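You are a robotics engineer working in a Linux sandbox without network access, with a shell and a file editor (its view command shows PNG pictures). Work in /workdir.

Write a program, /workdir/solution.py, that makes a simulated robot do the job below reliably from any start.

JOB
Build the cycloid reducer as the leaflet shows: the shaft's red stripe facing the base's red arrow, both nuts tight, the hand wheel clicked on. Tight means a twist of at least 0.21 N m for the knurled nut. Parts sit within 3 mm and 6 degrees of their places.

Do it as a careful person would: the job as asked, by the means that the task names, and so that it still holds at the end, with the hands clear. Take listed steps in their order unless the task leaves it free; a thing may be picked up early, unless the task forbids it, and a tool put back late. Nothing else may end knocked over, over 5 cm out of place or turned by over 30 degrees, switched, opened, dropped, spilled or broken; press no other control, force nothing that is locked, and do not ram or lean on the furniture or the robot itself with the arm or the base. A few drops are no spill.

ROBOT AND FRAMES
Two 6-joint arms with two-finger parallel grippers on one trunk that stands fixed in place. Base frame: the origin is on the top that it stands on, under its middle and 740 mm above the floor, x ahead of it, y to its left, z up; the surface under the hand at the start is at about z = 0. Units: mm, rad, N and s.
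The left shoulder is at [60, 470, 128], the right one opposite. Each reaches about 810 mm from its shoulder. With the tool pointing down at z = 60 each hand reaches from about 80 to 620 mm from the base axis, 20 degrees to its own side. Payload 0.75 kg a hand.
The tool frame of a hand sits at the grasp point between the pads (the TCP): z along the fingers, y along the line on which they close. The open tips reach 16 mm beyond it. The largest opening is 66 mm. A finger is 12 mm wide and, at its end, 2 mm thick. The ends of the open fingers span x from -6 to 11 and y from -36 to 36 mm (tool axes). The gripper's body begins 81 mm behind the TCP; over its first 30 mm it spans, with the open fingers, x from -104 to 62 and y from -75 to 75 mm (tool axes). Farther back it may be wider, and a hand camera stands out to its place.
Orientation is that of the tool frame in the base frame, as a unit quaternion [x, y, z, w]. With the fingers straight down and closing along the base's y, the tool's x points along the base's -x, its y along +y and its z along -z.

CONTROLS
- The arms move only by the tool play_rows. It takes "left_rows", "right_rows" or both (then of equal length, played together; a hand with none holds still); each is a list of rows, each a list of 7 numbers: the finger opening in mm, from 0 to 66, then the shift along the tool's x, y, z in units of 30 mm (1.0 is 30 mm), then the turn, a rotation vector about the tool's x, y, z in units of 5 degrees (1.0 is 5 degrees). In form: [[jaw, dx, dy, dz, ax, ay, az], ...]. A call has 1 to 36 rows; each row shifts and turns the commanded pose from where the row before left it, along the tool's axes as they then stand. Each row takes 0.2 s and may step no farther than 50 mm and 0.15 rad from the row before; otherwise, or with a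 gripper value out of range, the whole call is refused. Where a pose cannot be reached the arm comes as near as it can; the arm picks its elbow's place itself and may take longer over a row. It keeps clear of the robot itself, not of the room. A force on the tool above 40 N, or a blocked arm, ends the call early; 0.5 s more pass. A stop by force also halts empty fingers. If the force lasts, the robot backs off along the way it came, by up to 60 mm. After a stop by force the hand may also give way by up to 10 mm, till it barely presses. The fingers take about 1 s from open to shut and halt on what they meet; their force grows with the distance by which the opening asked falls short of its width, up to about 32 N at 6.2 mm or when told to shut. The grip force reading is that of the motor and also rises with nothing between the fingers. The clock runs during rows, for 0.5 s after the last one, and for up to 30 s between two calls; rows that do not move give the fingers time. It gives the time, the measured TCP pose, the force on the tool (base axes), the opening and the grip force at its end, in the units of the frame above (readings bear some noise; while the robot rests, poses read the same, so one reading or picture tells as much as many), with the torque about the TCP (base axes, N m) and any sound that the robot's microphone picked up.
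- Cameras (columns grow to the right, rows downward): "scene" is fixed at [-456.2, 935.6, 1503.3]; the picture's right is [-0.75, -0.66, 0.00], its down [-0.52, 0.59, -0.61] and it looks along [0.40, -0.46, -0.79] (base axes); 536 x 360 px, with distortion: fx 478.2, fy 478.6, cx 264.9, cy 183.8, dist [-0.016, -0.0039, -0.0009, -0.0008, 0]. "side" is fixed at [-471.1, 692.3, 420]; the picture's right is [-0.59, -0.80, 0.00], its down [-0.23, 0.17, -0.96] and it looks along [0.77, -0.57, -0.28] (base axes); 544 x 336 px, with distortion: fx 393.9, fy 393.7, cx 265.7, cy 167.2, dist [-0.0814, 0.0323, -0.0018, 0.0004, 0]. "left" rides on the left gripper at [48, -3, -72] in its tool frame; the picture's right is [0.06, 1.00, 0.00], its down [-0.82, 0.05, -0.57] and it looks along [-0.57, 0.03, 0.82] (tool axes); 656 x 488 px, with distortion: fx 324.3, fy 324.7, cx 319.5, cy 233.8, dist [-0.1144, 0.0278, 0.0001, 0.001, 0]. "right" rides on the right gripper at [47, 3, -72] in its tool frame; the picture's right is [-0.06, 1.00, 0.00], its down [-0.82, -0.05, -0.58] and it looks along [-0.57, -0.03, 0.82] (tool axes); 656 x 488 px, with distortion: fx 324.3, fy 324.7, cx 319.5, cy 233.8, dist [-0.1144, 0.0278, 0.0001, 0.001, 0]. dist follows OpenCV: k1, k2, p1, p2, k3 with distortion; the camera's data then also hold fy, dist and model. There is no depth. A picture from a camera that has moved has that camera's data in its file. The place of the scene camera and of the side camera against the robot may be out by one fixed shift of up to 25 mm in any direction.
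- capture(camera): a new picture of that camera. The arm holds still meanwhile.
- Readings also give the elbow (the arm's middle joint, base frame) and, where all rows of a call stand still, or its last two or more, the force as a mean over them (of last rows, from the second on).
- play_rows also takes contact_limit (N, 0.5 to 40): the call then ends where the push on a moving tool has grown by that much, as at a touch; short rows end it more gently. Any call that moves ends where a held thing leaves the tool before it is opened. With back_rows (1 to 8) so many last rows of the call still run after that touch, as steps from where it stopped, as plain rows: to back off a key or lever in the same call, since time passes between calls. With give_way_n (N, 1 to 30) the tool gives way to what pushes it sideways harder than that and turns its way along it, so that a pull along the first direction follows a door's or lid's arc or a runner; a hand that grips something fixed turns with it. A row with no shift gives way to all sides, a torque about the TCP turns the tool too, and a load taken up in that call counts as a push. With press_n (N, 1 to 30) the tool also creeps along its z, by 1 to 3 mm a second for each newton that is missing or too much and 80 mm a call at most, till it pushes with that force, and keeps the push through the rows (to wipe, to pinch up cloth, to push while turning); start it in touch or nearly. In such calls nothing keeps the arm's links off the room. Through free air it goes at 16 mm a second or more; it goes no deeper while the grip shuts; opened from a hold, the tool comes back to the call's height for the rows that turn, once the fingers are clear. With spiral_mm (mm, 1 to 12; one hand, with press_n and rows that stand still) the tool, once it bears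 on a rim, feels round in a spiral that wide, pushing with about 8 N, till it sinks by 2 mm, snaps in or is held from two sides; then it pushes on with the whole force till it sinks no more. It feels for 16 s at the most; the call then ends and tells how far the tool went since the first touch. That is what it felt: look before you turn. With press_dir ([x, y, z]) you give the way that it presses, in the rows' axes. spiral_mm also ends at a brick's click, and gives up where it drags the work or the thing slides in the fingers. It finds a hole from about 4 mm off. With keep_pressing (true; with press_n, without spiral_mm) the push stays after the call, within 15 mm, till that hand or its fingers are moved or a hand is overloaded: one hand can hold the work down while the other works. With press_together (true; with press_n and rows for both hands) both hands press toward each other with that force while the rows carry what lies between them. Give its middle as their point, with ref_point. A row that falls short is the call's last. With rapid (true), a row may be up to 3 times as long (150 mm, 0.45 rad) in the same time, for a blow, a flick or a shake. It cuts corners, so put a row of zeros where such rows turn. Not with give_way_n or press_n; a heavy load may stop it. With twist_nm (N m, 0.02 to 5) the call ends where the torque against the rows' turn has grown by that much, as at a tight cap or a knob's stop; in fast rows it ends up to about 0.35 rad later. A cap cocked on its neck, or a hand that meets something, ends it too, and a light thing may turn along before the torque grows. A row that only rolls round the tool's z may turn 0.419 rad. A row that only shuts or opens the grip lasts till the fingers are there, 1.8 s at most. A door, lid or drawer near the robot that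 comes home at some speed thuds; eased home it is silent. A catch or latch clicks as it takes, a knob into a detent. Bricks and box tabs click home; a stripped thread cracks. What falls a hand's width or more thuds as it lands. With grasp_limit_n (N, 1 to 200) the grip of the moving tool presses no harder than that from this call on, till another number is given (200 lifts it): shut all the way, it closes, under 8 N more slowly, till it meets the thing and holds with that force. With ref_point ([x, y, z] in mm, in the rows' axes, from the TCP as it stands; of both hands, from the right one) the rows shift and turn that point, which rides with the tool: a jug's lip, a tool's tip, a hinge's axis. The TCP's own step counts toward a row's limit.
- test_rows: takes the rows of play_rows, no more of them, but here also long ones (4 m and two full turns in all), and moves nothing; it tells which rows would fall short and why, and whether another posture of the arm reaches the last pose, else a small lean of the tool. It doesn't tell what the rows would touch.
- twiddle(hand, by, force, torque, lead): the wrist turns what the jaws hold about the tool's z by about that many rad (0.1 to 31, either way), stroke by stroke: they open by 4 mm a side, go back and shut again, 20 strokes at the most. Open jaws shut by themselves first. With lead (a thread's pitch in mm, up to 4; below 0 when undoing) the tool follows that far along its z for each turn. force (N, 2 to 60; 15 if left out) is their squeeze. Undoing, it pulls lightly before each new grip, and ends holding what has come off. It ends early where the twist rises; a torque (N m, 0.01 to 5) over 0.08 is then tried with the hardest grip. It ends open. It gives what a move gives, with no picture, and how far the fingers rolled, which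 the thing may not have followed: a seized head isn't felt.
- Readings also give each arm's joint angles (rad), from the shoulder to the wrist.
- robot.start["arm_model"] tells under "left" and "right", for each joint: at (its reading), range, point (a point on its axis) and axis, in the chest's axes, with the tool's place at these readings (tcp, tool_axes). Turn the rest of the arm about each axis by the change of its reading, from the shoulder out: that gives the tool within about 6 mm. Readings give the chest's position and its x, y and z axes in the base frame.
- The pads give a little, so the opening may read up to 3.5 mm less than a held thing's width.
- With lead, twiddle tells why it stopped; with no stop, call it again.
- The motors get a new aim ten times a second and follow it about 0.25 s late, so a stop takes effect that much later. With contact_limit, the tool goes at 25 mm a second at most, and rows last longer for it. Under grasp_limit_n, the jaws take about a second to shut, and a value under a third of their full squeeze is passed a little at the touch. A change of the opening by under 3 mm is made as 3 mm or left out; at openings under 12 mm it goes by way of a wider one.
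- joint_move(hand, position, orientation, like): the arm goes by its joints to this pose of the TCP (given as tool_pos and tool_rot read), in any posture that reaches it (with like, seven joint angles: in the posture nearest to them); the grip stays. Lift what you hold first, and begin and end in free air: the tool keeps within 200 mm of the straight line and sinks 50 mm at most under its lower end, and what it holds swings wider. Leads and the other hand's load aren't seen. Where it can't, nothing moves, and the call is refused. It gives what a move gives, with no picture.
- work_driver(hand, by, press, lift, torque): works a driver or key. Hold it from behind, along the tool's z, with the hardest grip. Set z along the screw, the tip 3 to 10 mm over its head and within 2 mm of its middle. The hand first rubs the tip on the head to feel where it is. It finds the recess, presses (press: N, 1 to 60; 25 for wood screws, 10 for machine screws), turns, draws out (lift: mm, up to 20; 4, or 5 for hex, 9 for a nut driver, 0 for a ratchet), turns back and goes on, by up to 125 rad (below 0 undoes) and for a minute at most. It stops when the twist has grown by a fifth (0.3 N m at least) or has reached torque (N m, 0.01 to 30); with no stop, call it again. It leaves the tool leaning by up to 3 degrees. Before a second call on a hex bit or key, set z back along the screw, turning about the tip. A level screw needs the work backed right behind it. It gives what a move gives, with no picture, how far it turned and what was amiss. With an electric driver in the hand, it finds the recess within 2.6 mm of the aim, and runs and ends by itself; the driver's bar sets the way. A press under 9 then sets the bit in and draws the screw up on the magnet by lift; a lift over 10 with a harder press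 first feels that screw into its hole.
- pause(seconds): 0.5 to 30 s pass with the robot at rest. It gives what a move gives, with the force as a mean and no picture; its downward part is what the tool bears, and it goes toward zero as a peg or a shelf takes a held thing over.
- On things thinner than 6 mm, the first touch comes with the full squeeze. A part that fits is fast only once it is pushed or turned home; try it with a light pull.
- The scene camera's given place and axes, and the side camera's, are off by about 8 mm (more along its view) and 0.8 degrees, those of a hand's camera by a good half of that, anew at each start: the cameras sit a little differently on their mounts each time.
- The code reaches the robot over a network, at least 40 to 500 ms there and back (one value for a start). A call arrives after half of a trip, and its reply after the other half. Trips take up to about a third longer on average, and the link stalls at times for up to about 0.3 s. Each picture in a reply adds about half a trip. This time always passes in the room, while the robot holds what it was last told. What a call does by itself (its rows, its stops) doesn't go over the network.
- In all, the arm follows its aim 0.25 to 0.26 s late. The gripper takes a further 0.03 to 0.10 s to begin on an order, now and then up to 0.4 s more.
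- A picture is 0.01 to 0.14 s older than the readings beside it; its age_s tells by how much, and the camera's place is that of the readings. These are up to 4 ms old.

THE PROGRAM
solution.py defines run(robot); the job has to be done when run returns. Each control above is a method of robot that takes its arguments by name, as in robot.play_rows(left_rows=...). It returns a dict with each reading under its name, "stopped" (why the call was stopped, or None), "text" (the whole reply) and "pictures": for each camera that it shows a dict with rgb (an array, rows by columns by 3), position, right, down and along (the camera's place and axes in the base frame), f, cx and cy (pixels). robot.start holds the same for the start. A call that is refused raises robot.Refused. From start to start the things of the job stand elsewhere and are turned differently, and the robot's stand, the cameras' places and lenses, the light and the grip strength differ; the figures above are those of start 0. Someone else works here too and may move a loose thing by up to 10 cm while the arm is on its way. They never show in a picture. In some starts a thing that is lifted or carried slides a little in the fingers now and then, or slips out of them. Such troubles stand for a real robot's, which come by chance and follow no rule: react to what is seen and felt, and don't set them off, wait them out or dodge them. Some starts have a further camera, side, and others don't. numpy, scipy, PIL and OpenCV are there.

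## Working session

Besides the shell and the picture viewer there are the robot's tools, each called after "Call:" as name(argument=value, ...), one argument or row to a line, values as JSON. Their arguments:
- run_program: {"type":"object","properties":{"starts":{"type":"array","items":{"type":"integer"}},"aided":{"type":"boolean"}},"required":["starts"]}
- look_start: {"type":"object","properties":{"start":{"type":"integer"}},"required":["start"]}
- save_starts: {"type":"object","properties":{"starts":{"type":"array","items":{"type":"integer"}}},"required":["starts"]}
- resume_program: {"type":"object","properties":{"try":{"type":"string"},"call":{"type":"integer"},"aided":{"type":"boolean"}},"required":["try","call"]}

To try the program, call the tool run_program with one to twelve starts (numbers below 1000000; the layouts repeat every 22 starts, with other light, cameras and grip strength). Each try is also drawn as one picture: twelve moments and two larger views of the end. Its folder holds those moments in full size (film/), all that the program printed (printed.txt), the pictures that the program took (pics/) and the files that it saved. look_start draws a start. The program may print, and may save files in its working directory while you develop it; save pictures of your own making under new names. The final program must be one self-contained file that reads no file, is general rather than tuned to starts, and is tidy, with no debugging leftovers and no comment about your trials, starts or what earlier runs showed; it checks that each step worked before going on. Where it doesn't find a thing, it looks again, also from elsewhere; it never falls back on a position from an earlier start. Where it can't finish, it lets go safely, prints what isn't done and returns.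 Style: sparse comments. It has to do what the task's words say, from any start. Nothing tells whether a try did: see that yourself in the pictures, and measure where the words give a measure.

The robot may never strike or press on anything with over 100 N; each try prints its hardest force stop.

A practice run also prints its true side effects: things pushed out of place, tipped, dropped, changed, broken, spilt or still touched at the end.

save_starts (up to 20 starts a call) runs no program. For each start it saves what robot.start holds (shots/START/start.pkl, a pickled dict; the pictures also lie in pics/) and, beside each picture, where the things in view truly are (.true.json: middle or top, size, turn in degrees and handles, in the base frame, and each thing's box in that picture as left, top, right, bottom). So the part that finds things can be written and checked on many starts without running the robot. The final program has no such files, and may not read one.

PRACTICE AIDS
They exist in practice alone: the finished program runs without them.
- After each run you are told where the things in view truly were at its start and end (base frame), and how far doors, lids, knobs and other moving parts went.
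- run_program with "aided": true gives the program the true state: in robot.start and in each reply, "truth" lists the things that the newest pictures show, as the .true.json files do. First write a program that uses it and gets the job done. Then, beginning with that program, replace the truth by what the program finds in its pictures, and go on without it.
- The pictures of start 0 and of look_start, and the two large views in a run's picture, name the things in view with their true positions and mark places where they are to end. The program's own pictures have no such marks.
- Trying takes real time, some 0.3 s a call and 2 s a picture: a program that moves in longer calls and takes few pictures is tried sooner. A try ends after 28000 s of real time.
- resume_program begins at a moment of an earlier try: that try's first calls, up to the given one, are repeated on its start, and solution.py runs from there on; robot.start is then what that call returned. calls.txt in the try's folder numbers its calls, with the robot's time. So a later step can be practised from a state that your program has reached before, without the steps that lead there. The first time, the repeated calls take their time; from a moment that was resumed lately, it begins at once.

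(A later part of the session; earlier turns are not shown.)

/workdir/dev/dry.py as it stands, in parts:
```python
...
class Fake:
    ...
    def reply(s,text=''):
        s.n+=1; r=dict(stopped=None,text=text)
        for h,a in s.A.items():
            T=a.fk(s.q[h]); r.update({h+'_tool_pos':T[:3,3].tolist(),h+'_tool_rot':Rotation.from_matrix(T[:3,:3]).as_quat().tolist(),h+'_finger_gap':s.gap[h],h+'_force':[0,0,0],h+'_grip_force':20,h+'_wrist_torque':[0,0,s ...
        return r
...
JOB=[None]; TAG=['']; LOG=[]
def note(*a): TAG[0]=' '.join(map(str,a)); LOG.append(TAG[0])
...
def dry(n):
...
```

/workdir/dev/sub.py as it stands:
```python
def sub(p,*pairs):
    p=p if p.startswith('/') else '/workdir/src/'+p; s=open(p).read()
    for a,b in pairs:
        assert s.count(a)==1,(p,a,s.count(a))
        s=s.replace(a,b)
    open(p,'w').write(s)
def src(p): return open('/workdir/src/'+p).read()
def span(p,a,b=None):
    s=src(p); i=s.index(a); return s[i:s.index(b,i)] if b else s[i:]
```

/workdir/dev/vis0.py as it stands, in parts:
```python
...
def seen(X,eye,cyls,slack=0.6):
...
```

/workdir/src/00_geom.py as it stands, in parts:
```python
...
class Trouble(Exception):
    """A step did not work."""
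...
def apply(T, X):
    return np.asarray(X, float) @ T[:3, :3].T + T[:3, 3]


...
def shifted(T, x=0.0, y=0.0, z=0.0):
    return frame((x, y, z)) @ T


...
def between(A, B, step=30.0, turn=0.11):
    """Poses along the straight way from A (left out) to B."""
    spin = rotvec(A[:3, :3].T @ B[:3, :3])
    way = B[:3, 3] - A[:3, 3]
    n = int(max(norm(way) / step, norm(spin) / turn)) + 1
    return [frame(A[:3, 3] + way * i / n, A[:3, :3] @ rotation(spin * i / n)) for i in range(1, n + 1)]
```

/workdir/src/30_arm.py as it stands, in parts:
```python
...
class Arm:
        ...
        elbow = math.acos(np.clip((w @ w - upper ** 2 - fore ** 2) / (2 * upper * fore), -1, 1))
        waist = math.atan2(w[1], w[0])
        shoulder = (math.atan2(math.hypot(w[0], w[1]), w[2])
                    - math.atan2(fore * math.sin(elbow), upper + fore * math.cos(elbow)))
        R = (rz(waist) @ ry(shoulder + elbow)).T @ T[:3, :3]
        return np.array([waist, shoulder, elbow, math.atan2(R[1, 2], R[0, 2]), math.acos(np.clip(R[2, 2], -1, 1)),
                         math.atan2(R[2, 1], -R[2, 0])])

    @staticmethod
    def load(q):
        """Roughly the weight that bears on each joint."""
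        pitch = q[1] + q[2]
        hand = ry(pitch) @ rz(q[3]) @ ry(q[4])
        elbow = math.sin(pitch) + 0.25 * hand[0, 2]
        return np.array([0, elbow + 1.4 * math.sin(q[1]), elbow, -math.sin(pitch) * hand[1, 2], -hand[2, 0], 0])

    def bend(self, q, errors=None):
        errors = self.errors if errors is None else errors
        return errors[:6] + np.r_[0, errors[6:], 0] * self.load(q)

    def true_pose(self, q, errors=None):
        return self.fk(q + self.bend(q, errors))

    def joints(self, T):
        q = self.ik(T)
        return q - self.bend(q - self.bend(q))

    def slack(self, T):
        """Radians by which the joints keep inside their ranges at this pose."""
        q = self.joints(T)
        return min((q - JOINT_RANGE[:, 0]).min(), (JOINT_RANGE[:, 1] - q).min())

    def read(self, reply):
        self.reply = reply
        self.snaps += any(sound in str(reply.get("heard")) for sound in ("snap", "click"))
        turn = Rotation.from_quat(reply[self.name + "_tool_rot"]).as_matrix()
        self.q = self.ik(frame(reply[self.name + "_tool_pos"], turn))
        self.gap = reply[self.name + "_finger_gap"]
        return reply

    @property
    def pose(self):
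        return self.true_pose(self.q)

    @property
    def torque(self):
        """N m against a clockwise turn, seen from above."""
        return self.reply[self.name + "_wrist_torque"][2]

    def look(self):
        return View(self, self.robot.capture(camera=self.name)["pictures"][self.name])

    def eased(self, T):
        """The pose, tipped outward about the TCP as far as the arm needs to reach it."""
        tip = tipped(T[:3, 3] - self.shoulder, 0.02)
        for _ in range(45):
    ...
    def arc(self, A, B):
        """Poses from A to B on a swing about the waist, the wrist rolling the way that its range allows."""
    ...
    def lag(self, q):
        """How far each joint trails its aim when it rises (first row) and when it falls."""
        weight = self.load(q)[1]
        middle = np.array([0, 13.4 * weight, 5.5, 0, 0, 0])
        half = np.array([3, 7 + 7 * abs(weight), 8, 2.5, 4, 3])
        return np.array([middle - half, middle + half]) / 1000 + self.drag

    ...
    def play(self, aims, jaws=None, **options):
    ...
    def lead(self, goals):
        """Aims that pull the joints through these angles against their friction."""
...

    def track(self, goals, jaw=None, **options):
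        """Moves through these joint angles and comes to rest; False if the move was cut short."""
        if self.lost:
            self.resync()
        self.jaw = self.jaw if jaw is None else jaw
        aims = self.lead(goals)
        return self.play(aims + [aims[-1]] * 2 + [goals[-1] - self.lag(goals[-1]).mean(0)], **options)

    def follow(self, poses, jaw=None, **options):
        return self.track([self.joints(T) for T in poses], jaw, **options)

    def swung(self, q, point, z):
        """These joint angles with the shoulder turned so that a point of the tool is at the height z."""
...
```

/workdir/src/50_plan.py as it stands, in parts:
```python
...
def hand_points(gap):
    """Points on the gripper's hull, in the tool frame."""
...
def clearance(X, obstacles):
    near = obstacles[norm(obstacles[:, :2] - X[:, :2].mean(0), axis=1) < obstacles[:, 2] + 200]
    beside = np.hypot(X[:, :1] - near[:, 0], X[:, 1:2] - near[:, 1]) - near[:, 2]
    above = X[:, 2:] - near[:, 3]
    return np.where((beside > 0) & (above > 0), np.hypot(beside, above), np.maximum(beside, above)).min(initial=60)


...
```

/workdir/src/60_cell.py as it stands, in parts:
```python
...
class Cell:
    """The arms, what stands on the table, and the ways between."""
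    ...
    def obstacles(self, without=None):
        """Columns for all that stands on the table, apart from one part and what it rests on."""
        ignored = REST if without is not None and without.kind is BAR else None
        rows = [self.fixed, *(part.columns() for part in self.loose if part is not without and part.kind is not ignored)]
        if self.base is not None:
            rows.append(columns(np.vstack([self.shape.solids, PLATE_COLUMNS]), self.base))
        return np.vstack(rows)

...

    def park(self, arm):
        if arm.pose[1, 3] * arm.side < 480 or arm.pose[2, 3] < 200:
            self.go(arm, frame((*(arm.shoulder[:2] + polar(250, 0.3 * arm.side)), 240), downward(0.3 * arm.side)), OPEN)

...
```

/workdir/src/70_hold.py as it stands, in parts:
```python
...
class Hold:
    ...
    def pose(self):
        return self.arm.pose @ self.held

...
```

```bash
cd /workdir; cat > tmp/dbg8.py <<'E'
import sys; sys.argv=['x']; __name__='m'
exec(open('/workdir/dev/dry.py').read())
_r=Cell.route
def route(self,arm,goal,load=None):
    P=_r(self,arm,goal,load); hull=hand_points(arm.jaw); O=self.obstacles()
    c=[clearance(apply(T,hull),O) for T in P]
    if min(c)<3:
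        print('route',arm.name,'from',arm.pose[:3,3],np.degrees(arm.q),'to',goal[:3,3],np.degrees(arm.ik(goal)))
        for T,x in zip(P,c): print('   ',T[:3,3],np.degrees(arm.ik(T)).round(),round(x,1))
        pickle.dump((arm.name,arm.q,goal,load,O,arm.jaw),open('/workdir/tmp/route8.p','wb'))
    return P
Cell.route=route
np.random.seed(0); dry(8)
E
cat > tmp/dbg10.py <<'E'
import sys; sys.argv=['x']; __name__='m'
exec(open('/workdir/dev/dry.py').read())
_c=clearance; seen=[0]
_p=Fake.play_rows
def pr(s,**k):
    n=len(s.bad); r=_p(s,**k)
    if len(s.bad)>n and seen[0]<2:
        seen[0]+=1; h='left' if k.get('left_rows') else 'right'; a=s.A[h]; H=hand_points(s.gap[h]); X=apply(a.fk(s.q[h]),H); O=JOB[0].obstacles()
        c=[(clearance(X,O[i:i+1]),i) for i in range(len(O))]; c,i=min(c); j=np.argmin([clearance(X[j:j+1],O[i:i+1]) for j in range(len(X))])
        print(s.bad[-1],c,O[i],H[j],np.degrees(s.q[h]),a.fk(s.q[h]),JOB[0].base,LOG[-12:])
    return r
Fake.play_rows=pr
np.random.seed(0); dry(10)
E
python tmp/dbg8.py > tmp/o8.txt 2>&1 & python tmp/dbg10.py; wait; cat tmp/o8.txt
```

```text
(79, 'hit', np.float64(-4.4), array([325., 112., 102.]), '  foot [ 0.   -0.01 29.51] [0, 0, 0]') 30.166279196732457 [514.24 101.8   20.    50.75] [-10.51  44.53  -5.  ] [-46.69  53.24  45.8   -0.04  80.96  -1.69] [[ -0.71   0.71  -0.   431.29]
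 [  0.71   0.71  -0.    75.69]
 [  0.    -0.    -1.    63.95]
 [  0.     0.     0.     1.  ]] [[  0.17   0.98   0.   290.04]
 [ -0.98   0.17   0.    86.87]
 [  0.     0.     1.     0.  ]
 [  0.     0.     0.     1.  ]] ['  miss [ 0.01 -0.12 -0.01  0.03  0.   -0.02] gap 13.1 force 20', '  held [0. 0. 0. 0. 0. 0.] 0.9 100', '  base [0. 0. 0. 0. 0. 0.] 0.9 100', '  foot [ 0.14  0.04 63.98] [0, 0, 0]', '  lined up [ 0.14  0.04 63.98] cost 3.0', '    settle [-0.01 -0.01] 0.005778107129913224 [-0.    0.   -0.04]', '  held [0. 0. 0. 0. 0. 0.] 0.9 100', '  base [0. 0. 0. 0. 0. 0.] 0.9 100', '  foot [-1.31 -0.59 42.49] [0, 0, 0]', '  held [0. 0. 0. 0. 0. 0.] 0.9 100', '  base [0. 0. 0. 0. 0. 0.] 0.9 100', '  foot [ 0.   -0.01 29.51] [0, 0, 0]']
The wheel is in its place but could not be made fast.
10 ok calls 431 pics 105 sim 828 cpu 23 relays 1 tilted 6 []
     79 hit -4.4 [325. 112. 102.]   foot [ 0.   -0.01 29.51] [0, 0, 0]
route left from [-44.21 138.7   48.8 ] [-107.44   18.94  105.28   -0.     55.78   12.56] to [188.81 -53.62 151.  ] [ -76.17   52.11   31.2     0.     96.69 -137.15]
    [-44.21 138.7   68.76] [-107.   17.  104.   -0.   60.   13.] 9.6
    [-44.21 138.7   88.72] [-107.   15.  102.   -0.   63.   13.] 9.6
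    [-44.21 138.7  108.68] [-107.   13.  100.   -0.   67.   13.] 9.6
    [-44.21 138.7  128.65] [-107.   12.   97.   -0.   71.   13.] 9.6
    [-44.21 138.7  148.61] [-107.   11.   94.   -0.   75.   13.] 9.6
    [-44.21 138.7  168.57] [-107.   10.   92.   -0.   78.   13.] 9.6
    [-44.21 138.7  188.53] [-107.    9.   88.   -0.   82.   13.] 9.6
    [-44.21 138.7  208.49] [-107.    9.   85.   -0.   86.   13.] 9.6
    [-44.21 138.7  228.46] [-107.    9.   81.   -0.   90.   13.] 9.6
    [-44.21 138.7  248.42] [-107.    9.   78.   -0.   93.   13.] 9.6
    [-44.21 138.7  268.38] [-107.    9.   73.   -0.   97.   13.] 9.6
    [-44.21 138.7  288.34] [-107.   10.   69.   -0.  101.   13.] 9.6
    [-44.21 138.7  308.3 ] [-107.   11.   64.   -0.  105.   13.] 9.6
    [-44.21 138.7  308.3 ] [-107.   11.   64.   -0.  105.   13.] 9.6
    [-51.37 161.2  308.3 ] [-110.    7.   68.   -0.  105.   10.] 32.6
    [-58.54 183.69 308.3 ] [-112.    4.   72.   -0.  104.    8.] 56.0
    [-65.71 206.18 308.3 ] [-115.    0.   75.   -0.  104.    5.] 60.0
    [-72.88 228.67 308.3 ] [-119.   -3.   78.   -0.  104.    1.] 60.0
    [-71.93 223.14 308.3 ] [-118.   -2.   78.   -0.  104.   -1.] 60.0
    [-69.04 209.25 308.3 ] [-116.    0.   76.   -0.  104.   -6.] 60.0
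    [-65.41 195.32 308.3 ] [-115.    2.   73.   -0.  104.  -11.] 60.0
    [-61.04 181.37 308.3 ] [-113.    4.   71.   -0.  104.  -16.] 51.1
    [-55.91 167.43 308.3 ] [-111.    6.   69.   -0.  105.  -22.] 39.5
    [-50.02 153.55 308.3 ] [-109.    9.   66.   -0.  105.  -27.] 22.7
    [-43.37 139.74 308.3 ] [-107.   11.   64.   -0.  105.  -32.] 9.5
    [-35.97 126.06 308.3 ] [-106.   13.   61.   -0.  106.  -37.] -3.5
    [-27.81 112.52 308.3 ] [-104.   15.   58.   -0.  106.  -42.] 7.1
    [-18.9   99.17 308.3 ] [-102.   18.   55.   -0.  107.  -47.] 6.8
    [ -9.23  86.03 308.3 ] [-100.   20.   52.   -0.  108.  -53.] -9.7
    [  1.17  73.15 308.3 ] [-98.  23.  48.  -0. 109. -58.] -10.7
    [ 12.32  60.56 308.3 ] [-97.  25.  44.  -0. 110. -63.] -10.7
    [ 24.2   48.28 308.3 ] [-95.  28.  40.   0. 112. -68.] -10.7
    [ 36.8   36.36 308.3 ] [-93.  31.  35.   0. 113. -73.] -0.7
    [ 50.11  24.82 308.3 ] [-91.  35.  30.   0. 115. -78.] 7.2
    [ 64.11  13.71 308.3 ] [-89.  39.  23.   0. 118. -84.] 12.0
    [ 78.8    3.04 308.3 ] [-88.  40.  21.   0. 117. -89.] 27.9
    [ 94.16  -7.14 308.3 ] [-86.  42.  18.   0. 116. -94.] 41.4
    [110.18 -16.81 308.3 ] [-84.  41.  20.   0. 111. -99.] 56.1
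    [126.83 -25.94 308.3 ] [ -82.   42.   18.    0.  110. -104.] 60.0
    [144.09 -34.48 308.3 ] [ -81.   41.   20.    0.  105. -109.] 60.0
    [161.96 -42.43 308.3 ] [ -79.   42.   19.    0.  103. -115.] 60.0
    [180.4  -49.73 308.3 ] [ -77.   43.   18.    0.  101. -120.] 60.0
    [199.39 -56.38 308.3 ] [ -75.   42.   21.    0.   96. -125.] 60.0
    [218.91 -62.34 308.3 ] [ -73.   43.   20.    0.   93. -130.] 60.0
    [227.86 -64.79 308.3 ] [ -73.   43.   20.    0.   92. -133.] 60.0
    [230.87 -65.57 308.3 ] [ -72.   44.   18.    0.   93. -133.] 60.0
    [209.84 -59.6  308.3 ] [ -74.   43.   20.    0.   95. -135.] 60.0
    [188.81 -53.62 308.3 ] [ -76.   42.   21.    0.   97. -137.] 60.0
    [188.81 -53.62 288.64] [ -76.   45.   17.    0.  101. -137.] 60.0
    [188.81 -53.62 268.98] [ -76.   47.   17.    0.  103. -137.] 60.0
    [188.81 -53.62 249.32] [ -76.   47.   21.    0.  101. -137.] 60.0
    [188.81 -53.62 229.65] [ -76.   50.   20.    0.  103. -137.] 60.0
    [188.81 -53.62 209.99] [ -76.   53.   19.    0.  105. -137.] 60.0
    [188.81 -53.62 190.33] [ -76.   54.   21.    0.  105. -137.] 60.0
    [188.81 -53.62 170.67] [ -76.   53.   25.    0.  102. -137.] 60.0
    [188.81 -53.62 151.  ] [ -76.   52.   31.    0.   97. -137.] 46.0
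The wheel is in its place but could not be made fast.
8 ok calls 429 pics 105 sim 826 cpu 24 relays 1 tilted 1 []
     236 hit -3.5 [-35. 125. 313.]   miss [-0.   -0.01 -0.    0.   -0.   -0.  ] gap 17.1 force 
```

```bash
cd /workdir; cat > tmp/e1.py <<'E'
exec(open('/workdir/dev/sub.py').read())
sub('60_cell.py',(span('60_cell.py','    @staticmethod\n    def outward','    def park'),'''    @staticmethod
    def sidesteps(arm, T):
        """Steps that may come before a swing: none, away from the arm's own foot or the pole, or to a short radius."""
        from_pole, from_foot = T[:2, 3], T[:2, 3] - arm.shoulder[:2]
        to_radius = from_foot * (265 / norm(from_foot) - 1)
        away = to_radius if norm(from_foot) < 265 else from_pole * max(0, 240 / norm(from_pole) - 1)
        return np.zeros(2), away, to_radius

    def route(self, arm, goal, jaw, load):
        """The poses up, and those across and down to the goal, no higher than the obstacles call for."""
        obstacles, start = self.obstacles(), arm.pose
        hull = np.vstack([hand_points(gap) for gap in {arm.jaw, jaw}] + ([] if load is None else [load]))

        def room(poses):
            return min(clearance(apply(T, hull), obstacles) for T in poses)

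        def straight(A, B, step=30):
            return [arm.eased(T) for T in between(A, B, step)] if norm(A[:3, 3] - B[:3, 3]) > 1 else []

        best = (-math.inf,)
        for height, step in sorted(itertools.product(range(65, 270, 15), range(3)), key=lambda c: c[0] + 50 * c[1]):
            A, B = (shifted(T, z=max(0, height - apply(T, hull)[:, 2].min())) for T in (start, goal))
            A2, B2 = (shifted(T, *self.sidesteps(arm, T)[step]) for T in (A, B))
            across = straight(A, A2) + arm.arc(A2, B2) + straight(B2, B)
            spare = room(across) - max(min(18, room([A, B]) - 2), 8 if height < 110 else 1)
            if spare > best[0] + 1 or spare > 0:
                best = (spare, A, across, B)
            if spare > 0:
                break
        _, A, across, B = best
        up = straight(start, A, 20)
        return up + up[-1:], across + straight(B, goal, 20)

    def go(self, arm, goal, jaw=None, load=None):
        up, onward = self.route(arm, goal, arm.jaw if jaw is None else jaw, load)
        if not arm.follow(up + onward, jaw, jaw_after=len(up)):
            note("STOP", arm.reply["text"])
            raise Trouble(f"the {arm.name} arm was stopped on its way: {arm.reply['stopped'] or 'out of reach'}")

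'''))
sub('30_arm.py',('''    def track(self, goals, jaw=None, **options):''','''    def track(self, goals, jaw=None, jaw_after=0):'''),
('''        self.jaw = self.jaw if jaw is None else jaw
        aims = self.lead(goals)
        return self.play(aims + [aims[-1]] * 2 + [goals[-1] - self.lag(goals[-1]).mean(0)], **options)

    def follow(self, poses, jaw=None, **options):
        return self.track([self.joints(T) for T in poses], jaw, **options)
''','''        aims = self.lead(goals)
        aims += [aims[-1], aims[-1], goals[-1] - self.lag(goals[-1]).mean(0)]
        return self.play(aims, [self.jaw if jaw is None or i < jaw_after else jaw for i in range(len(aims))])

    def follow(self, poses, jaw=None, jaw_after=0):
        return self.track([self.joints(T) for T in poses], jaw, jaw_after)
'''))
E
python tmp/e1.py; grep -n "follow(\|track(\|\.grip(" src/*.py | grep -v "def "; (python dev/dry.py 8 0 2 4 13 | grep -v "made fast" > tmp/d2.txt) & python dev/dry.py 10 1 3 5 17| grep -v "made fast"; wait; cat tmp/d2.txt
```

```text
src/30_arm.py:192:        return self.track([self.joints(T) for T in poses], jaw, jaw_after)
src/30_arm.py:205:        return self.track([self.swung(self.q, point, h) for h in np.linspace(start, z, 2 + int(abs(start - z) / 3))[1:]])
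src/30_arm.py:223:            if not self.track([q]):
src/30_arm.py:230:        return self.follow([self.eased(T) for T in between(self.pose, goal, step)], jaw)
src/60_cell.py:72:        if not arm.follow(up + onward, jaw, jaw_after=len(up)):
src/70_hold.py:152:        arm.grip(36)
src/70_hold.py:179:                arm.grip(36)
src/70_hold.py:184:                arm.grip(0)
src/70_hold.py:186:        arm.grip(0)
src/80_job.py:17:        arm.grip(0)
src/80_job.py:129:            arm.follow(poses)
10 ok calls 431 pics 105 sim 829 cpu 24 relays 1 tilted 6 []
1 ok calls 481 pics 114 sim 930 cpu 20 relays 5 tilted 3 []
3 ok calls 419 pics 103 sim 814 cpu 25 relays 0 tilted 6 []
5 ok calls 419 pics 103 sim 818 cpu 19 relays 0 tilted 5 []
17 ok calls 443 pics 107 sim 868 cpu 26 relays 2 tilted 9 []
8 ok calls 429 pics 105 sim 826 cpu 24 relays 1 tilted 1 []
0 ok calls 432 pics 105 sim 841 cpu 32 relays 1 tilted 3 []
2 ok calls 416 pics 105 sim 816 cpu 22 relays 1 tilted 1 []
4 ok calls 448 pics 109 sim 841 cpu 20 relays 2 tilted 5 []
13 ok calls 418 pics 103 sim 798 cpu 25 relays 0 tilted 5 []
```

Call:
run_program(
  starts=[89,90,94,95,96,99,100,101,103,104,106,107],
)

```text
start 89: the program ran to its end; ended at 50 s after 22 calls; force stops 2, the hardest at 40 N; side effects: none; picture: runs/016_start89/film.png
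truly, at the start (base frame, mm): reducer base middle [354.0, -163.0, 44.0], turned -176.0 degrees; ball bearing middle [199.0, -38.0, 9.0], turned 109.0 degrees; cam shaft middle [147.0, 33.0, 44.0], turned 1.0 degrees; brass roller middle [483.0, -353.0, 9.0], turned -132.0 degrees; brass roller middle [429.0, -307.0, 9.0], turned 102.0 degrees; brass roller middle [74.0, -194.0, 9.0], turned 99.0 degrees; brass roller middle [176.0, -631.0, 9.0], turned -54.0 degrees; brass roller middle [191.0, -361.0, 9.0], turned 102.0 degrees; brass roller middle [134.0, -260.0, 9.0], turned -76.0 degrees; brass roller middle [279.0, -573.0, 9.0], turned -4.0 degrees; brass roller middle [237.0, -372.0, 9.0], turned 21.0 degrees; cam bush middle [146.0, 323.0, 12.0], turned -69.0 degrees; lobed disc middle [373.0, 175.0, 12.0], turned 144.0 degrees; spacer tube middle [250.0, 238.0, 24.0], turned -118.0 degrees; spacer tube middle [162.0, 232.0, 24.0], turned -69.0 degrees; bridge bar middle [340.0, -360.0, 17.0], turned -90.0 degrees
truly, at the end (base frame, mm): reducer base middle [354.0, -163.0, 44.0], turned -176.0 degrees; ball bearing middle [199.0, -38.0, 9.0], turned 109.0 degrees; cam shaft middle [147.0, 33.0, 44.0], turned 1.0 degrees; brass roller middle [483.0, -353.0, 9.0], turned -132.0 degrees; brass roller middle [429.0, -307.0, 9.0], turned 102.0 degrees; brass roller middle [74.0, -194.0, 9.0], turned 99.0 degrees; brass roller middle [176.0, -631.0, 9.0], turned -54.0 degrees; brass roller middle [191.0, -361.0, 9.0], turned 102.0 degrees; brass roller middle [134.0, -260.0, 9.0], turned -76.0 degrees; brass roller middle [279.0, -573.0, 9.0], turned -4.0 degrees; brass roller middle [237.0, -372.0, 9.0], turned 21.0 degrees; cam bush middle [146.0,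 323.0, 12.0], turned -69.0 degrees; lobed disc middle [373.0, 175.0, 12.0], turned 144.0 degrees; spacer tube middle [250.0, 238.0, 24.0], turned -118.0 degrees; spacer tube middle [162.0, 232.0, 24.0], turned -69.0 degrees; bridge bar middle [340.0, -360.0, 17.0], turned -90.0 degrees
Not finished: the left arm was stopped on its way: stopped in row 3 (left hand): the force on the tool passed its limit at 40 N (the readings are from after the stop); the commanded pose is now the measured one. Not fitted: bearing, shaft, roller, bush, disc, tube, bar, guide, nut, wheel.
While withdrawing: the left arm was stopped on its way: stopped in row 3 (left hand): the force on the tool passed its limit at 40 N (the readings are from after the stop); the commanded pose is now the measured one.

start 90: the program ran to its end; ended at 2015 s after 799 calls; force stops 1, the hardest at 47 N; side effects: none; picture: runs/016_start90/film.png
truly, at the start (base frame, mm): reducer base middle [292.0, -16.0, 44.0], turned -80.0 degrees; ball bearing middle [57.0, -116.0, 9.0], turned 142.0 degrees; cam shaft middle [422.0, 157.0, 44.0], turned -94.0 degrees; brass roller middle [147.0, 112.0, 9.0], turned 55.0 degrees; brass roller middle [331.0, -509.0, 9.0], turned 89.0 degrees; brass roller middle [425.0, -106.0, 9.0], turned 46.0 degrees; brass roller middle [21.0, -312.0, 9.0], turned -33.0 degrees; brass roller middle [186.0, 167.0, 9.0], turned 68.0 degrees; brass roller middle [166.0, -81.0, 9.0], turned -162.0 degrees; brass roller middle [117.0, -212.0, 9.0], turned -115.0 degrees; brass roller middle [434.0, -266.0, 9.0], turned 133.0 degrees; cam bush middle [91.0, 66.0, 12.0], turned 124.0 degrees; lobed disc middle [268.0, 337.0, 12.0], turned -100.0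 degrees; spacer tube middle [135.0, -136.0, 24.0], turned 104.0 degrees; spacer tube middle [486.0, 373.0, 24.0], turned 127.0 degrees; bridge bar middle [335.0, -260.0, 17.0], turned -91.0 degrees
truly, at the end (base frame, mm): reducer base middle [285.0, -22.0, 44.0], turned -85.0 degrees; ball bearing middle [291.0, -22.0, 23.0], turned 116.0 degrees; cam shaft middle [288.0, -22.0, 60.0], turned -88.0 degrees; brass roller middle [287.0, 28.0, 41.0], turned 60.0 degrees; brass roller middle [323.0, 17.0, 41.0], turned -72.0 degrees; brass roller middle [295.0, -71.0, 41.0], turned 81.0 degrees; brass roller middle [340.0, -17.0, 41.0], turned -115.0 degrees; brass roller middle [252.0, 11.0, 41.0], turned 59.0 degrees; brass roller middle [329.0, -53.0, 41.0], turned 137.0 degrees; brass roller middle [241.0, -26.0, 41.0], turned -157.0 degrees; brass roller middle [259.0, -60.0, 41.0], turned 152.0 degrees; cam bush middle [288.0, -22.0, 47.0], turned 91.0 degrees; lobed disc middle [288.0, -21.0, 47.0], turned -33.0 degrees; spacer tube middle [298.0, -102.0, 38.0], turned 92.0 degrees; spacer tube middle [283.0, 58.0, 38.0], turned 68.0 degrees; bridge bar middle [290.0, -22.0, 67.0], turned -85.0 degrees
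Not finished: the nut won't go in. Not fitted: nut, wheel.

start 94: the program ran to its end; ended at 1203 s after 572 calls; force stops 1, the hardest at 40 N; side effects: none; picture: runs/016_start94/film.png
truly, at the start (base frame, mm): reducer base middle [280.0, -76.0, 44.0], turned 112.0 degrees; ball bearing middle [127.0, 241.0, 9.0], turned -26.0 degrees; cam shaft middle [91.0, -43.0, 44.0], turned -166.0 degrees; brass roller middle [423.0, -415.0, 9.0], turned -155.0 degrees; brass roller middle [110.0, -203.0, 9.0], turned 122.0 degrees; brass roller middle [189.0, -440.0, 9.0], turned -40.0 degrees; brass roller middle [295.0, -581.0, 9.0], turned 166.0 degrees; brass roller middle [452.0, -186.0, 9.0], turned 63.0 degrees; brass roller middle [286.0, -221.0, 9.0], turned -88.0 degrees; brass roller middle [487.0, -159.0, 9.0], turned -95.0 degrees; brass roller middle [236.0, -253.0, 9.0], turned 156.0 degrees; cam bush middle [470.0, -108.0, 12.0], turned 73.0 degrees; lobed disc middle [149.0, 131.0, 12.0], turned -179.0 degrees; spacer tube middle [399.0, 175.0, 24.0], turned -115.0 degrees; spacer tube middle [201.0, 217.0, 24.0], turned 166.0 degrees; bridge bar middle [340.0, -360.0, 17.0], turned -90.0 degrees
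truly, at the end (base frame, mm): reducer base middle [280.0, -76.0, 44.0], turned 111.0 degrees; ball bearing middle [274.0, -78.0, 23.0], turned -23.0 degrees; cam shaft middle [277.0, -77.0, 60.0], turned 110.0 degrees; brass roller middle [321.0, -60.0, 41.0], turned -118.0 degrees; brass roller middle [228.0, -97.0, 41.0], turned 97.0 degrees; brass roller middle [320.0, -98.0, 41.0], turned -1.0 degrees; brass roller middle [256.0, -32.0, 41.0], turned -53.0 degrees; brass roller middle [254.0, -124.0, 41.0], turned 103.0 degrees; brass roller middle [293.0, -125.0, 41.0], turned -50.0 degrees; brass roller middle [229.0, -58.0, 41.0], turned -55.0 degrees; cam bush middle [277.0, -77.0, 47.0], turned 94.0 degrees; lobed disc middle [276.0, -79.0, 47.0], turned 161.0 degrees; spacer tube middle [245.0, -4.0, 38.0], turned -140.0 degrees; spacer tube middle [304.0, -152.0, 38.0], turned 157.0 degrees; bridge bar middle [275.0, -79.0, 67.0], turned -68.0 degrees; flanged guide middle [274.0, -78.0, 73.0], turned -121.0 degrees

start 95: the program ran to its end; ended at 1081 s after 502 calls; force stops 0; side effects: none; picture: runs/016_start95/film.png
truly, at the start (base frame, mm): reducer base middle [276.0, -126.0, 44.0], turned -80.0 degrees; ball bearing middle [196.0, 97.0, 9.0], turned 173.0 degrees; cam shaft middle [444.0, 141.0, 44.0], turned 139.0 degrees; brass roller middle [87.0, -140.0, 9.0], turned 137.0 degrees; brass roller middle [278.0, 17.0, 9.0], turned -72.0 degrees; brass roller middle [423.0, -325.0, 9.0], turned 150.0 degrees; brass roller middle [411.0, -382.0, 9.0], turned -12.0 degrees; brass roller middle [272.0, -290.0, 9.0], turned -97.0 degrees; brass roller middle [142.0, -186.0, 9.0], turned 143.0 degrees; brass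 roller middle [182.0, -516.0, 9.0], turned 73.0 degrees; brass roller middle [319.0, -517.0, 9.0], turned -112.0 degrees; cam bush middle [112.0, 121.0, 12.0], turned 141.0 degrees; lobed disc middle [371.0, 331.0, 12.0], turned 77.0 degrees; spacer tube middle [440.0, -118.0, 24.0], turned 133.0 degrees; spacer tube middle [197.0, 202.0, 24.0], turned -17.0 degrees; bridge bar middle [340.0, -360.0, 17.0], turned -90.0 degrees
truly, at the end (base frame, mm): reducer base middle [275.0, -126.0, 44.0], turned -80.0 degrees; ball bearing middle [281.0, -125.0, 23.0], turned 157.0 degrees; cam shaft middle [279.0, -125.0, 60.0], turned -77.0 degrees; brass roller middle [310.0, -84.0, 41.0], turned 101.0 degrees; brass roller middle [323.0, -153.0, 41.0], turned -107.0 degrees; brass roller middle [232.0, -134.0, 41.0], turned 161.0 degrees; brass roller middle [331.0, -116.0, 41.0], turned 28.0 degrees; brass roller middle [272.0, -76.0, 41.0], turned -41.0 degrees; brass roller middle [290.0, -174.0, 41.0], turned 139.0 degrees; brass roller middle [240.0, -96.0, 41.0], turned 159.0 degrees; brass roller middle [253.0, -166.0, 41.0], turned -56.0 degrees; cam bush middle [279.0, -126.0, 47.0], turned 114.0 degrees; lobed disc middle [280.0, -126.0, 47.0], turned -132.0 degrees; spacer tube middle [296.0, -204.0, 38.0], turned 158.0 degrees; spacer tube middle [267.0, -46.0, 38.0], turned -21.0 degrees; bridge bar middle [281.0, -124.0, 67.0], turned -80.0 degrees

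start 96: the program ran to its end; ended at 847 s after 384 calls; force stops 0; side effects: none; picture: runs/016_start96/film.png
truly, at the start (base frame, mm): reducer base middle [179.0, 25.0, 44.0], turned -90.0 degrees; ball bearing middle [346.0, 49.0, 9.0], turned -28.0 degrees; cam shaft middle [360.0, 118.0, 44.0], turned 70.0 degrees; brass roller middle [64.0, -77.0, 9.0], turned -128.0 degrees; brass roller middle [132.0, -207.0, 9.0], turned -129.0 degrees; brass roller middle [324.0, -13.0, 9.0], turned -60.0 degrees; brass roller middle [407.0, -141.0, 9.0], turned 12.0 degrees; brass roller middle [123.0, -250.0, 9.0], turned -80.0 degrees; brass roller middle [186.0, -269.0, 9.0], turned -120.0 degrees; brass roller middle [362.0, -291.0, 9.0], turned 86.0 degrees; brass roller middle [233.0, -156.0, 9.0], turned -92.0 degrees; cam bush middle [129.0, 259.0, 12.0], turned 57.0 degrees; lobed disc middle [237.0, 369.0, 12.0], turned 9.0 degrees; spacer tube middle [190.0, 166.0, 24.0], turned -60.0 degrees; spacer tube middle [-44.0, 144.0, 24.0], turned 135.0 degrees; bridge bar middle [290.0, -210.0, 17.0], turned -90.0 degrees
truly, at the end (base frame, mm): reducer base middle [179.0, 25.0, 44.0], turned -90.0 degrees; ball bearing middle [186.0, 25.0, 23.0], turned -42.0 degrees; cam shaft middle [183.0, 25.0, 60.0], turned -90.0 degrees; brass roller middle [185.0, 75.0, 41.0], turned -113.0 degrees; brass roller middle [221.0, -10.0, 41.0], turned -97.0 degrees; brass roller middle [150.0, -10.0, 41.0], turned 43.0 degrees; brass roller middle [150.0, 60.0, 41.0], turned -62.0 degrees; brass roller middle [186.0, -25.0, 41.0], turned -104.0 degrees; brass roller middle [135.0, 25.0, 41.0], turned -18.0 degrees; cam bush middle [182.0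, 25.0, 47.0], turned 46.0 degrees; lobed disc middle [183.0, 27.0, 47.0], turned -38.0 degrees; spacer tube middle [186.0, -55.0, 38.0], turned 76.0 degrees; spacer tube middle [185.0, 105.0, 38.0], turned -179.0 degrees; bridge bar middle [185.0, 25.0, 67.0], turned -89.0 degrees; flanged guide middle [406.0, 277.0, 11.0], turned 24.0 degrees; knurled nut middle [357.0, -197.0, 8.0], turned -121.0 degrees
Not finished: the guide can't be put in as it is held. Not fitted: guide, nut, wheel.

start 99: the program ran to its end; ended at 1490 s after 664 calls; force stops 3, the hardest at 40 N; side effects: none; picture: runs/016_start99/film.png
truly, at the start (base frame, mm): reducer base middle [303.0, 91.0, 44.0], turned -77.0 degrees; ball bearing middle [253.0, 326.0, 9.0], turned -39.0 degrees; cam shaft middle [375.0, 335.0, 44.0], turned -175.0 degrees; brass roller middle [162.0, 46.0, 9.0], turned 107.0 degrees; brass roller middle [448.0, 39.0, 9.0], turned 93.0 degrees; brass roller middle [71.0, -245.0, 9.0], turned 21.0 degrees; brass roller middle [285.0, -278.0, 9.0], turned 73.0 degrees; brass roller middle [187.0, -175.0, 9.0], turned 59.0 degrees; brass roller middle [24.0, -101.0, 9.0], turned 126.0 degrees; brass roller middle [435.0, 6.0, 9.0], turned 119.0 degrees; brass roller middle [232.0, -240.0, 9.0], turned -95.0 degrees; cam bush middle [449.0, 99.0, 12.0], turned -135.0 degrees; lobed disc middle [521.0, 317.0, 12.0], turned -126.0 degrees; spacer tube middle [174.0, 161.0, 24.0], turned 168.0 degrees; spacer tube middle [294.0, 455.0, 24.0], turned 41.0 degrees; bridge bar middle [340.0, -160.0, 17.0], turned -90.0 degrees
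truly, at the end (base frame, mm): reducer base middle [306.0, 96.0, 44.0], turned -80.0 degrees; ball bearing middle [311.0, 98.0, 23.0], turned -76.0 degrees; cam shaft middle [309.0, 97.0, 60.0], turned -81.0 degrees; brass roller middle [302.0, 147.0, 41.0], turned 119.0 degrees; brass roller middle [270.0, 126.0, 41.0], turned 101.0 degrees; brass roller middle [283.0, 56.0, 41.0], turned 4.0 degrees; brass roller middle [321.0, 48.0, 41.0], turned 140.0 degrees; brass roller middle [361.0, 106.0, 41.0], turned 123.0 degrees; brass roller middle [340.0, 138.0, 41.0], turned 99.0 degrees; brass roller middle [262.0, 88.0, 41.0], turned -83.0 degrees; cam bush middle [309.0, 97.0, 47.0], turned -141.0 degrees; lobed disc middle [309.0, 96.0, 47.0], turned 178.0 degrees; spacer tube middle [298.0, 176.0, 38.0], turned -166.0 degrees; spacer tube middle [326.0, 19.0, 38.0], turned -23.0 degrees; bridge bar middle [311.0, 98.0, 67.0], turned 101.0 degrees; flanged guide middle [311.0, 98.0, 73.0], turned -89.0 degrees
Not finished: no nut was found. Not fitted: nut, wheel.

start 100: the program ran to its end; ended at 1136 s after 512 calls; force stops 1, the hardest at 40 N; side effects: none; picture: runs/016_start100/film.png
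truly, at the start (base frame, mm): reducer base middle [249.0, -6.0, 44.0], turned -86.0 degrees; ball bearing middle [121.0, -53.0, 9.0], turned 20.0 degrees; cam shaft middle [377.0, 95.0, 44.0], turned -85.0 degrees; brass roller middle [31.0, -65.0, 9.0], turned -84.0 degrees; brass roller middle [289.0, -415.0, 9.0], turned 66.0 degrees; brass roller middle [279.0, -359.0, 9.0], turned -126.0 degrees; brass roller middle [358.0, -45.0, 9.0], turned -84.0 degrees; brass roller middle [436.0, -242.0, 9.0], turned -30.0 degrees; brass roller middle [385.0, 6.0, 9.0], turned -30.0 degrees; brass roller middle [149.0, -172.0, 9.0], turned -62.0 degrees; brass roller middle [-13.0, -93.0, 9.0], turned 53.0 degrees; cam bush middle [177.0, 313.0, 12.0], turned -31.0 degrees; lobed disc middle [270.0, 288.0, 12.0], turned -171.0 degrees; spacer tube middle [94.0, 71.0, 24.0], turned 83.0 degrees; spacer tube middle [220.0, 367.0, 24.0], turned -15.0 degrees; bridge bar middle [340.0, -260.0, 17.0], turned -90.0 degrees
truly, at the end (base frame, mm): reducer base middle [248.0, -6.0, 44.0], turned -86.0 degrees; ball bearing middle [254.0, -6.0, 23.0], turned 37.0 degrees; cam shaft middle [251.0, -6.0, 60.0], turned -88.0 degrees; brass roller middle [287.0, 32.0, 41.0], turned -149.0 degrees; brass roller middle [258.0, -56.0, 41.0], turned 114.0 degrees; brass roller middle [221.0, -44.0, 41.0], turned -94.0 degrees; brass roller middle [304.0, -2.0, 41.0], turned -94.0 degrees; brass roller middle [292.0, -39.0, 41.0], turned 48.0 degrees; brass roller middle [217.0, 28.0, 41.0], turned -47.0 degrees; brass roller middle [204.0, -9.0, 41.0], turned 136.0 degrees; cam bush middle [251.0, -6.0, 47.0], turned -42.0 degrees; lobed disc middle [251.0, -8.0, 47.0], turned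 169.0 degrees; spacer tube middle [259.0, -86.0, 38.0], turned 52.0 degrees; spacer tube middle [249.0, 74.0, 38.0], turned -56.0 degrees; bridge bar middle [254.0, -6.0, 67.0], turned -87.0 degrees; flanged guide middle [254.0, -6.0, 73.0], turned 127.0 degrees

start 101: the program ran to its end; ended at 1080 s after 476 calls; force stops 0; side effects: none; picture: runs/016_start101/film.png
truly, at the start (base frame, mm): reducer base middle [272.0, 94.0, 44.0], turned -97.0 degrees; ball bearing middle [270.0, 265.0, 9.0], turned 21.0 degrees; cam shaft middle [55.0, 212.0, 44.0], turned 0.0 degrees; brass roller middle [138.0, 173.0, 9.0], turned 131.0 degrees; brass roller middle [286.0, -265.0, 9.0], turned 86.0 degrees; brass roller middle [311.0, -300.0, 9.0], turned 80.0 degrees; brass roller middle [402.0, -128.0, 9.0], turned 72.0 degrees; brass roller middle [434.0, -94.0, 9.0], turned 108.0 degrees; brass roller middle [192.0, -45.0, 9.0], turned 166.0 degrees; brass roller middle [149.0, -142.0, 9.0], turned 36.0 degrees; brass roller middle [277.0, -39.0, 9.0], turned -71.0 degrees; cam bush middle [154.0, 282.0, 12.0], turned 62.0 degrees; lobed disc middle [283.0, 376.0, 12.0], turned -171.0 degrees; spacer tube middle [337.0, 468.0, 24.0], turned -153.0 degrees; spacer tube middle [429.0, 351.0, 24.0], turned 56.0 degrees; bridge bar middle [340.0, -160.0, 17.0], turned -90.0 degrees
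truly, at the end (base frame, mm): reducer base middle [272.0, 94.0, 44.0], turned -97.0 degrees; ball bearing middle [277.0, 94.0, 23.0], turned 10.0 degrees; cam shaft middle [274.0, 94.0, 60.0], turned -98.0 degrees; brass roller middle [327.0, 87.0, 41.0], turned 155.0 degrees; brass roller middle [238.0, 63.0, 41.0], turned 109.0 degrees; brass roller middle [228.0, 100.0, 41.0], turned -78.0 degrees; brass roller middle [271.0, 44.0, 41.0], turned 132.0 degrees; brass roller middle [284.0, 143.0, 41.0], turned 174.0 degrees; brass roller middle [317.0, 124.0, 41.0], turned 61.0 degrees; brass roller middle [247.0, 133.0, 41.0], turned 149.0 degrees; cam bush middle [274.0, 94.0, 47.0], turned 70.0 degrees; lobed disc middle [274.0, 92.0, 47.0], turned 159.0 degrees; spacer tube middle [288.0, 173.0, 38.0], turned 135.0 degrees; spacer tube middle [267.0, 14.0, 38.0], turned 5.0 degrees; bridge bar middle [277.0, 94.0, 67.0], turned -97.0 degrees; flanged guide middle [277.0, 94.0, 73.0], turned -176.0 degrees

start 103: the program ran to its end; ended at 984 s after 493 calls; force stops 0; side effects: none; picture: runs/016_start103/film.png
truly, at the start (base frame, mm): reducer base middle [238.0, -34.0, 44.0], turned 91.0 degrees; ball bearing middle [371.0, 72.0, 9.0], turned 176.0 degrees; cam shaft middle [271.0, 239.0, 44.0], turned 91.0 degrees; brass roller middle [316.0, -462.0, 9.0], turned 97.0 degrees; brass roller middle [202.0, -293.0, 9.0], turned -115.0 degrees; brass roller middle [261.0, -439.0, 9.0], turned 139.0 degrees; brass roller middle [-7.0, -336.0, 9.0], turned -93.0 degrees; brass roller middle [162.0, -367.0, 9.0], turned 143.0 degrees; brass roller middle [206.0, 103.0, 9.0], turned 27.0 degrees; brass roller middle [69.0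, -51.0, 9.0], turned -45.0 degrees; brass roller middle [361.0, -110.0, 9.0], turned 22.0 degrees; cam bush middle [191.0, -204.0, 12.0], turned 170.0 degrees; lobed disc middle [74.0, 229.0, 12.0], turned 119.0 degrees; spacer tube middle [214.0, 196.0, 24.0], turned 94.0 degrees; spacer tube middle [304.0, 398.0, 24.0], turned -96.0 degrees; bridge bar middle [340.0, -260.0, 17.0], turned -90.0 degrees
truly, at the end (base frame, mm): reducer base middle [238.0, -34.0, 44.0], turned 91.0 degrees; ball bearing middle [231.0, -34.0, 23.0], turned 160.0 degrees; cam shaft middle [234.0, -34.0, 60.0], turned 91.0 degrees; brass roller middle [281.0, -33.0, 41.0], turned 145.0 degrees; brass roller middle [230.0, 16.0, 41.0], turned -102.0 degrees; brass roller middle [266.0, 2.0, 41.0], turned -160.0 degrees; brass roller middle [268.0, -69.0, 41.0], turned 165.0 degrees; brass roller middle [181.0, -35.0, 41.0], turned -171.0 degrees; brass roller middle [195.0, 0.0, 41.0], turned 30.0 degrees; brass roller middle [197.0, -71.0, 41.0], turned -87.0 degrees; brass roller middle [232.0, -85.0, 41.0], turned 34.0 degrees; cam bush middle [234.0, -34.0, 47.0], turned -175.0 degrees; lobed disc middle [235.0, -35.0, 47.0], turned -112.0 degrees; spacer tube middle [233.0, -115.0, 38.0], turned 98.0 degrees; spacer tube middle [230.0, 46.0, 38.0], turned -153.0 degrees; bridge bar middle [231.0, -34.0, 67.0], turned -89.0 degrees

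start 104: the program ran to its end; ended at 1196 s after 503 calls; force stops 0; side effects: none; picture: runs/016_start104/film.png
truly, at the start (base frame, mm): reducer base middle [246.0, 16.0, 44.0], turned -90.0 degrees; ball bearing middle [93.0, 166.0, 9.0], turned -84.0 degrees; cam shaft middle [244.0, 447.0, 44.0], turned 158.0 degrees; brass roller middle [225.0, -423.0, 9.0], turned 9.0 degrees; brass roller middle [183.0, -360.0, 9.0], turned 111.0 degrees; brass roller middle [292.0, -536.0, 9.0], turned -118.0 degrees; brass roller middle [263.0, -149.0, 9.0], turned -91.0 degrees; brass roller middle [417.0, -52.0, 9.0], turned 41.0 degrees; brass roller middle [101.0, 49.0, 9.0], turned -27.0 degrees; brass roller middle [326.0, -445.0, 9.0], turned 29.0 degrees; brass roller middle [155.0, -244.0, 9.0], turned 152.0 degrees; cam bush middle [200.0, -134.0, 12.0], turned 37.0 degrees; lobed disc middle [403.0, 303.0, 12.0], turned -156.0 degrees; spacer tube middle [422.0, 19.0, 24.0], turned 16.0 degrees; spacer tube middle [384.0, 74.0, 24.0], turned 73.0 degrees; bridge bar middle [340.0, -260.0, 17.0], turned -90.0 degrees
truly, at the end (base frame, mm): reducer base middle [246.0, 16.0, 44.0], turned -90.0 degrees; ball bearing middle [252.0, 16.0, 23.0], turned -65.0 degrees; brass roller middle [302.0, 16.0, 41.0], turned -6.0 degrees; brass roller middle [287.0, -20.0, 41.0], turned 173.0 degrees; brass roller middle [216.0, 51.0, 41.0], turned -117.0 degrees; brass roller middle [252.0, -34.0, 41.0], turned -76.0 degrees; brass roller middle [217.0, -19.0, 41.0], turned 71.0 degrees; brass roller middle [252.0, 66.0, 41.0], turned -29.0 degrees; brass roller middle [202.0, 16.0, 41.0], turned 60.0 degrees; brass roller middle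 [287.0, 52.0, 41.0], turned -73.0 degrees; cam bush middle [250.0, 16.0, 47.0], turned 39.0 degrees; lobed disc middle [249.0, 14.0, 47.0], turned 164.0 degrees; spacer tube middle [252.0, -64.0, 38.0], turned -14.0 degrees; spacer tube middle [252.0, 96.0, 38.0], turned 58.0 degrees; bridge bar middle [252.0, 16.0, 67.0], turned -90.0 degrees; flanged guide middle [252.0, 16.0, 73.0], turned -23.0 degrees

start 106: the program ran to its end; ended at 700 s after 209 calls; force stops 0; side effects: none; picture: runs/016_start106/film.png
truly, at the start (base frame, mm): reducer base middle [345.0, -23.0, 44.0], turned -73.0 degrees; ball bearing middle [440.0, 149.0, 9.0], turned 76.0 degrees; cam shaft middle [82.0, 331.0, 44.0], turned -21.0 degrees; brass roller middle [59.0, -318.0, 9.0], turned -51.0 degrees; brass roller middle [190.0, -259.0, 9.0], turned 155.0 degrees; brass roller middle [221.0, -58.0, 9.0], turned -20.0 degrees; brass roller middle [435.0, -172.0, 9.0], turned 5.0 degrees; brass roller middle [246.0, -507.0, 9.0], turned 105.0 degrees; brass roller middle [216.0, 125.0, 9.0], turned 167.0 degrees; brass roller middle [268.0, -338.0, 9.0], turned 96.0 degrees; brass roller middle [162.0, 17.0, 9.0], turned -90.0 degrees; cam bush middle [284.0, 393.0, 12.0], turned 156.0 degrees; lobed disc middle [356.0, 295.0, 12.0], turned -160.0 degrees; spacer tube middle [215.0, -113.0, 24.0], turned -77.0 degrees; spacer tube middle [222.0, 412.0, 24.0], turned -122.0 degrees; bridge bar middle [340.0, -260.0, 17.0], turned -90.0 degrees
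truly, at the end (base frame, mm): reducer base middle [345.0, -23.0, 44.0], turned -73.0 degrees; ball bearing middle [351.0, -21.0, 23.0], turned 65.0 degrees; cam shaft middle [152.0, 89.0, 13.0], turned -3.0 degrees; brass roller middle [59.0, -318.0, 9.0], turned -51.0 degrees; brass roller middle [190.0, -259.0, 9.0], turned 155.0 degrees; brass roller middle [221.0, -58.0, 9.0], turned -20.0 degrees; brass roller middle [435.0, -172.0, 9.0], turned 5.0 degrees; brass roller middle [246.0, -507.0, 9.0], turned 105.0 degrees; brass roller middle [216.0, 125.0, 9.0], turned 167.0 degrees; brass roller middle [268.0, -338.0, 9.0], turned 96.0 degrees; brass roller middle [162.0, 17.0, 9.0], turned -90.0 degrees; cam bush middle [284.0, 393.0, 12.0], turned 156.0 degrees; lobed disc middle [356.0, 295.0, 12.0], turned -160.0 degrees; spacer tube middle [215.0, -113.0, 24.0], turned -77.0 degrees; spacer tube middle [222.0, 412.0, 24.0], turned -122.0 degrees; bridge bar middle [340.0, -260.0, 17.0], turned -90.0 degrees
Not finished: no shaft was found. Not fitted: shaft, roller, bush, disc, tube, bar, guide, nut, wheel.

start 107: the program ran to its end; ended at 1306 s after 530 calls; force stops 0; side effects: none; picture: runs/016_start107/film.png
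truly, at the start (base frame, mm): reducer base middle [263.0, -16.0, 44.0], turned -90.0 degrees; ball bearing middle [382.0, -16.0, 9.0], turned -127.0 degrees; cam shaft middle [390.0, 266.0, 44.0], turned -62.0 degrees; brass roller middle [173.0, -192.0, 9.0], turned 100.0 degrees; brass roller middle [222.0, -150.0, 9.0], turned 152.0 degrees; brass roller middle [224.0, -244.0, 9.0], turned -35.0 degrees; brass roller middle [85.0, -194.0, 9.0], turned 32.0 degrees; brass roller middle [411.0, -303.0, 9.0], turned -135.0 degrees; brass roller middle [162.0, -372.0, 9.0], turned -105.0 degrees; brass roller middle [214.0, -421.0, 9.0], turned 32.0 degrees; brass roller middle [461.0, -157.0, 9.0], turned -91.0 degrees; cam bush middle [53.0, 123.0, 12.0], turned 115.0 degrees; lobed disc middle [290.0, 358.0, 12.0], turned 118.0 degrees; spacer tube middle [94.0, -14.0, 24.0], turned 11.0 degrees; spacer tube middle [378.0, 92.0, 24.0], turned -144.0 degrees; bridge bar middle [340.0, -260.0, 17.0], turned -90.0 degrees
truly, at the end (base frame, mm): reducer base middle [255.0, -19.0, 44.0], turned -95.0 degrees; ball bearing middle [261.0, -19.0, 23.0], turned 1.0 degrees; cam shaft middle [258.0, -19.0, 60.0], turned -92.0 degrees; brass roller middle [311.0, -23.0, 41.0], turned 82.0 degrees; brass roller middle [257.0, -69.0, 41.0], turned 164.0 degrees; brass roller middle [212.0, -15.0, 41.0], turned -70.0 degrees; brass roller middle [229.0, 19.0, 41.0], turned 30.0 degrees; brass roller middle [223.0, -52.0, 41.0], turned -109.0 degrees; brass roller middle [299.0, 13.0, 41.0], turned 72.0 degrees; brass roller middle [294.0, -57.0, 41.0], turned 117.0 degrees; brass roller middle [266.0, 30.0, 41.0], turned -65.0 degrees; cam bush middle [258.0, -18.0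, 47.0], turned 4.0 degrees; lobed disc middle [258.0, -20.0, 47.0], turned 164.0 degrees; spacer tube middle [255.0, -99.0, 38.0], turned 21.0 degrees; spacer tube middle [268.0, 61.0, 38.0], turned -146.0 degrees; bridge bar middle [261.0, -19.0, 67.0], turned -95.0 degrees
The nut is in its place but could not be made fast.
```

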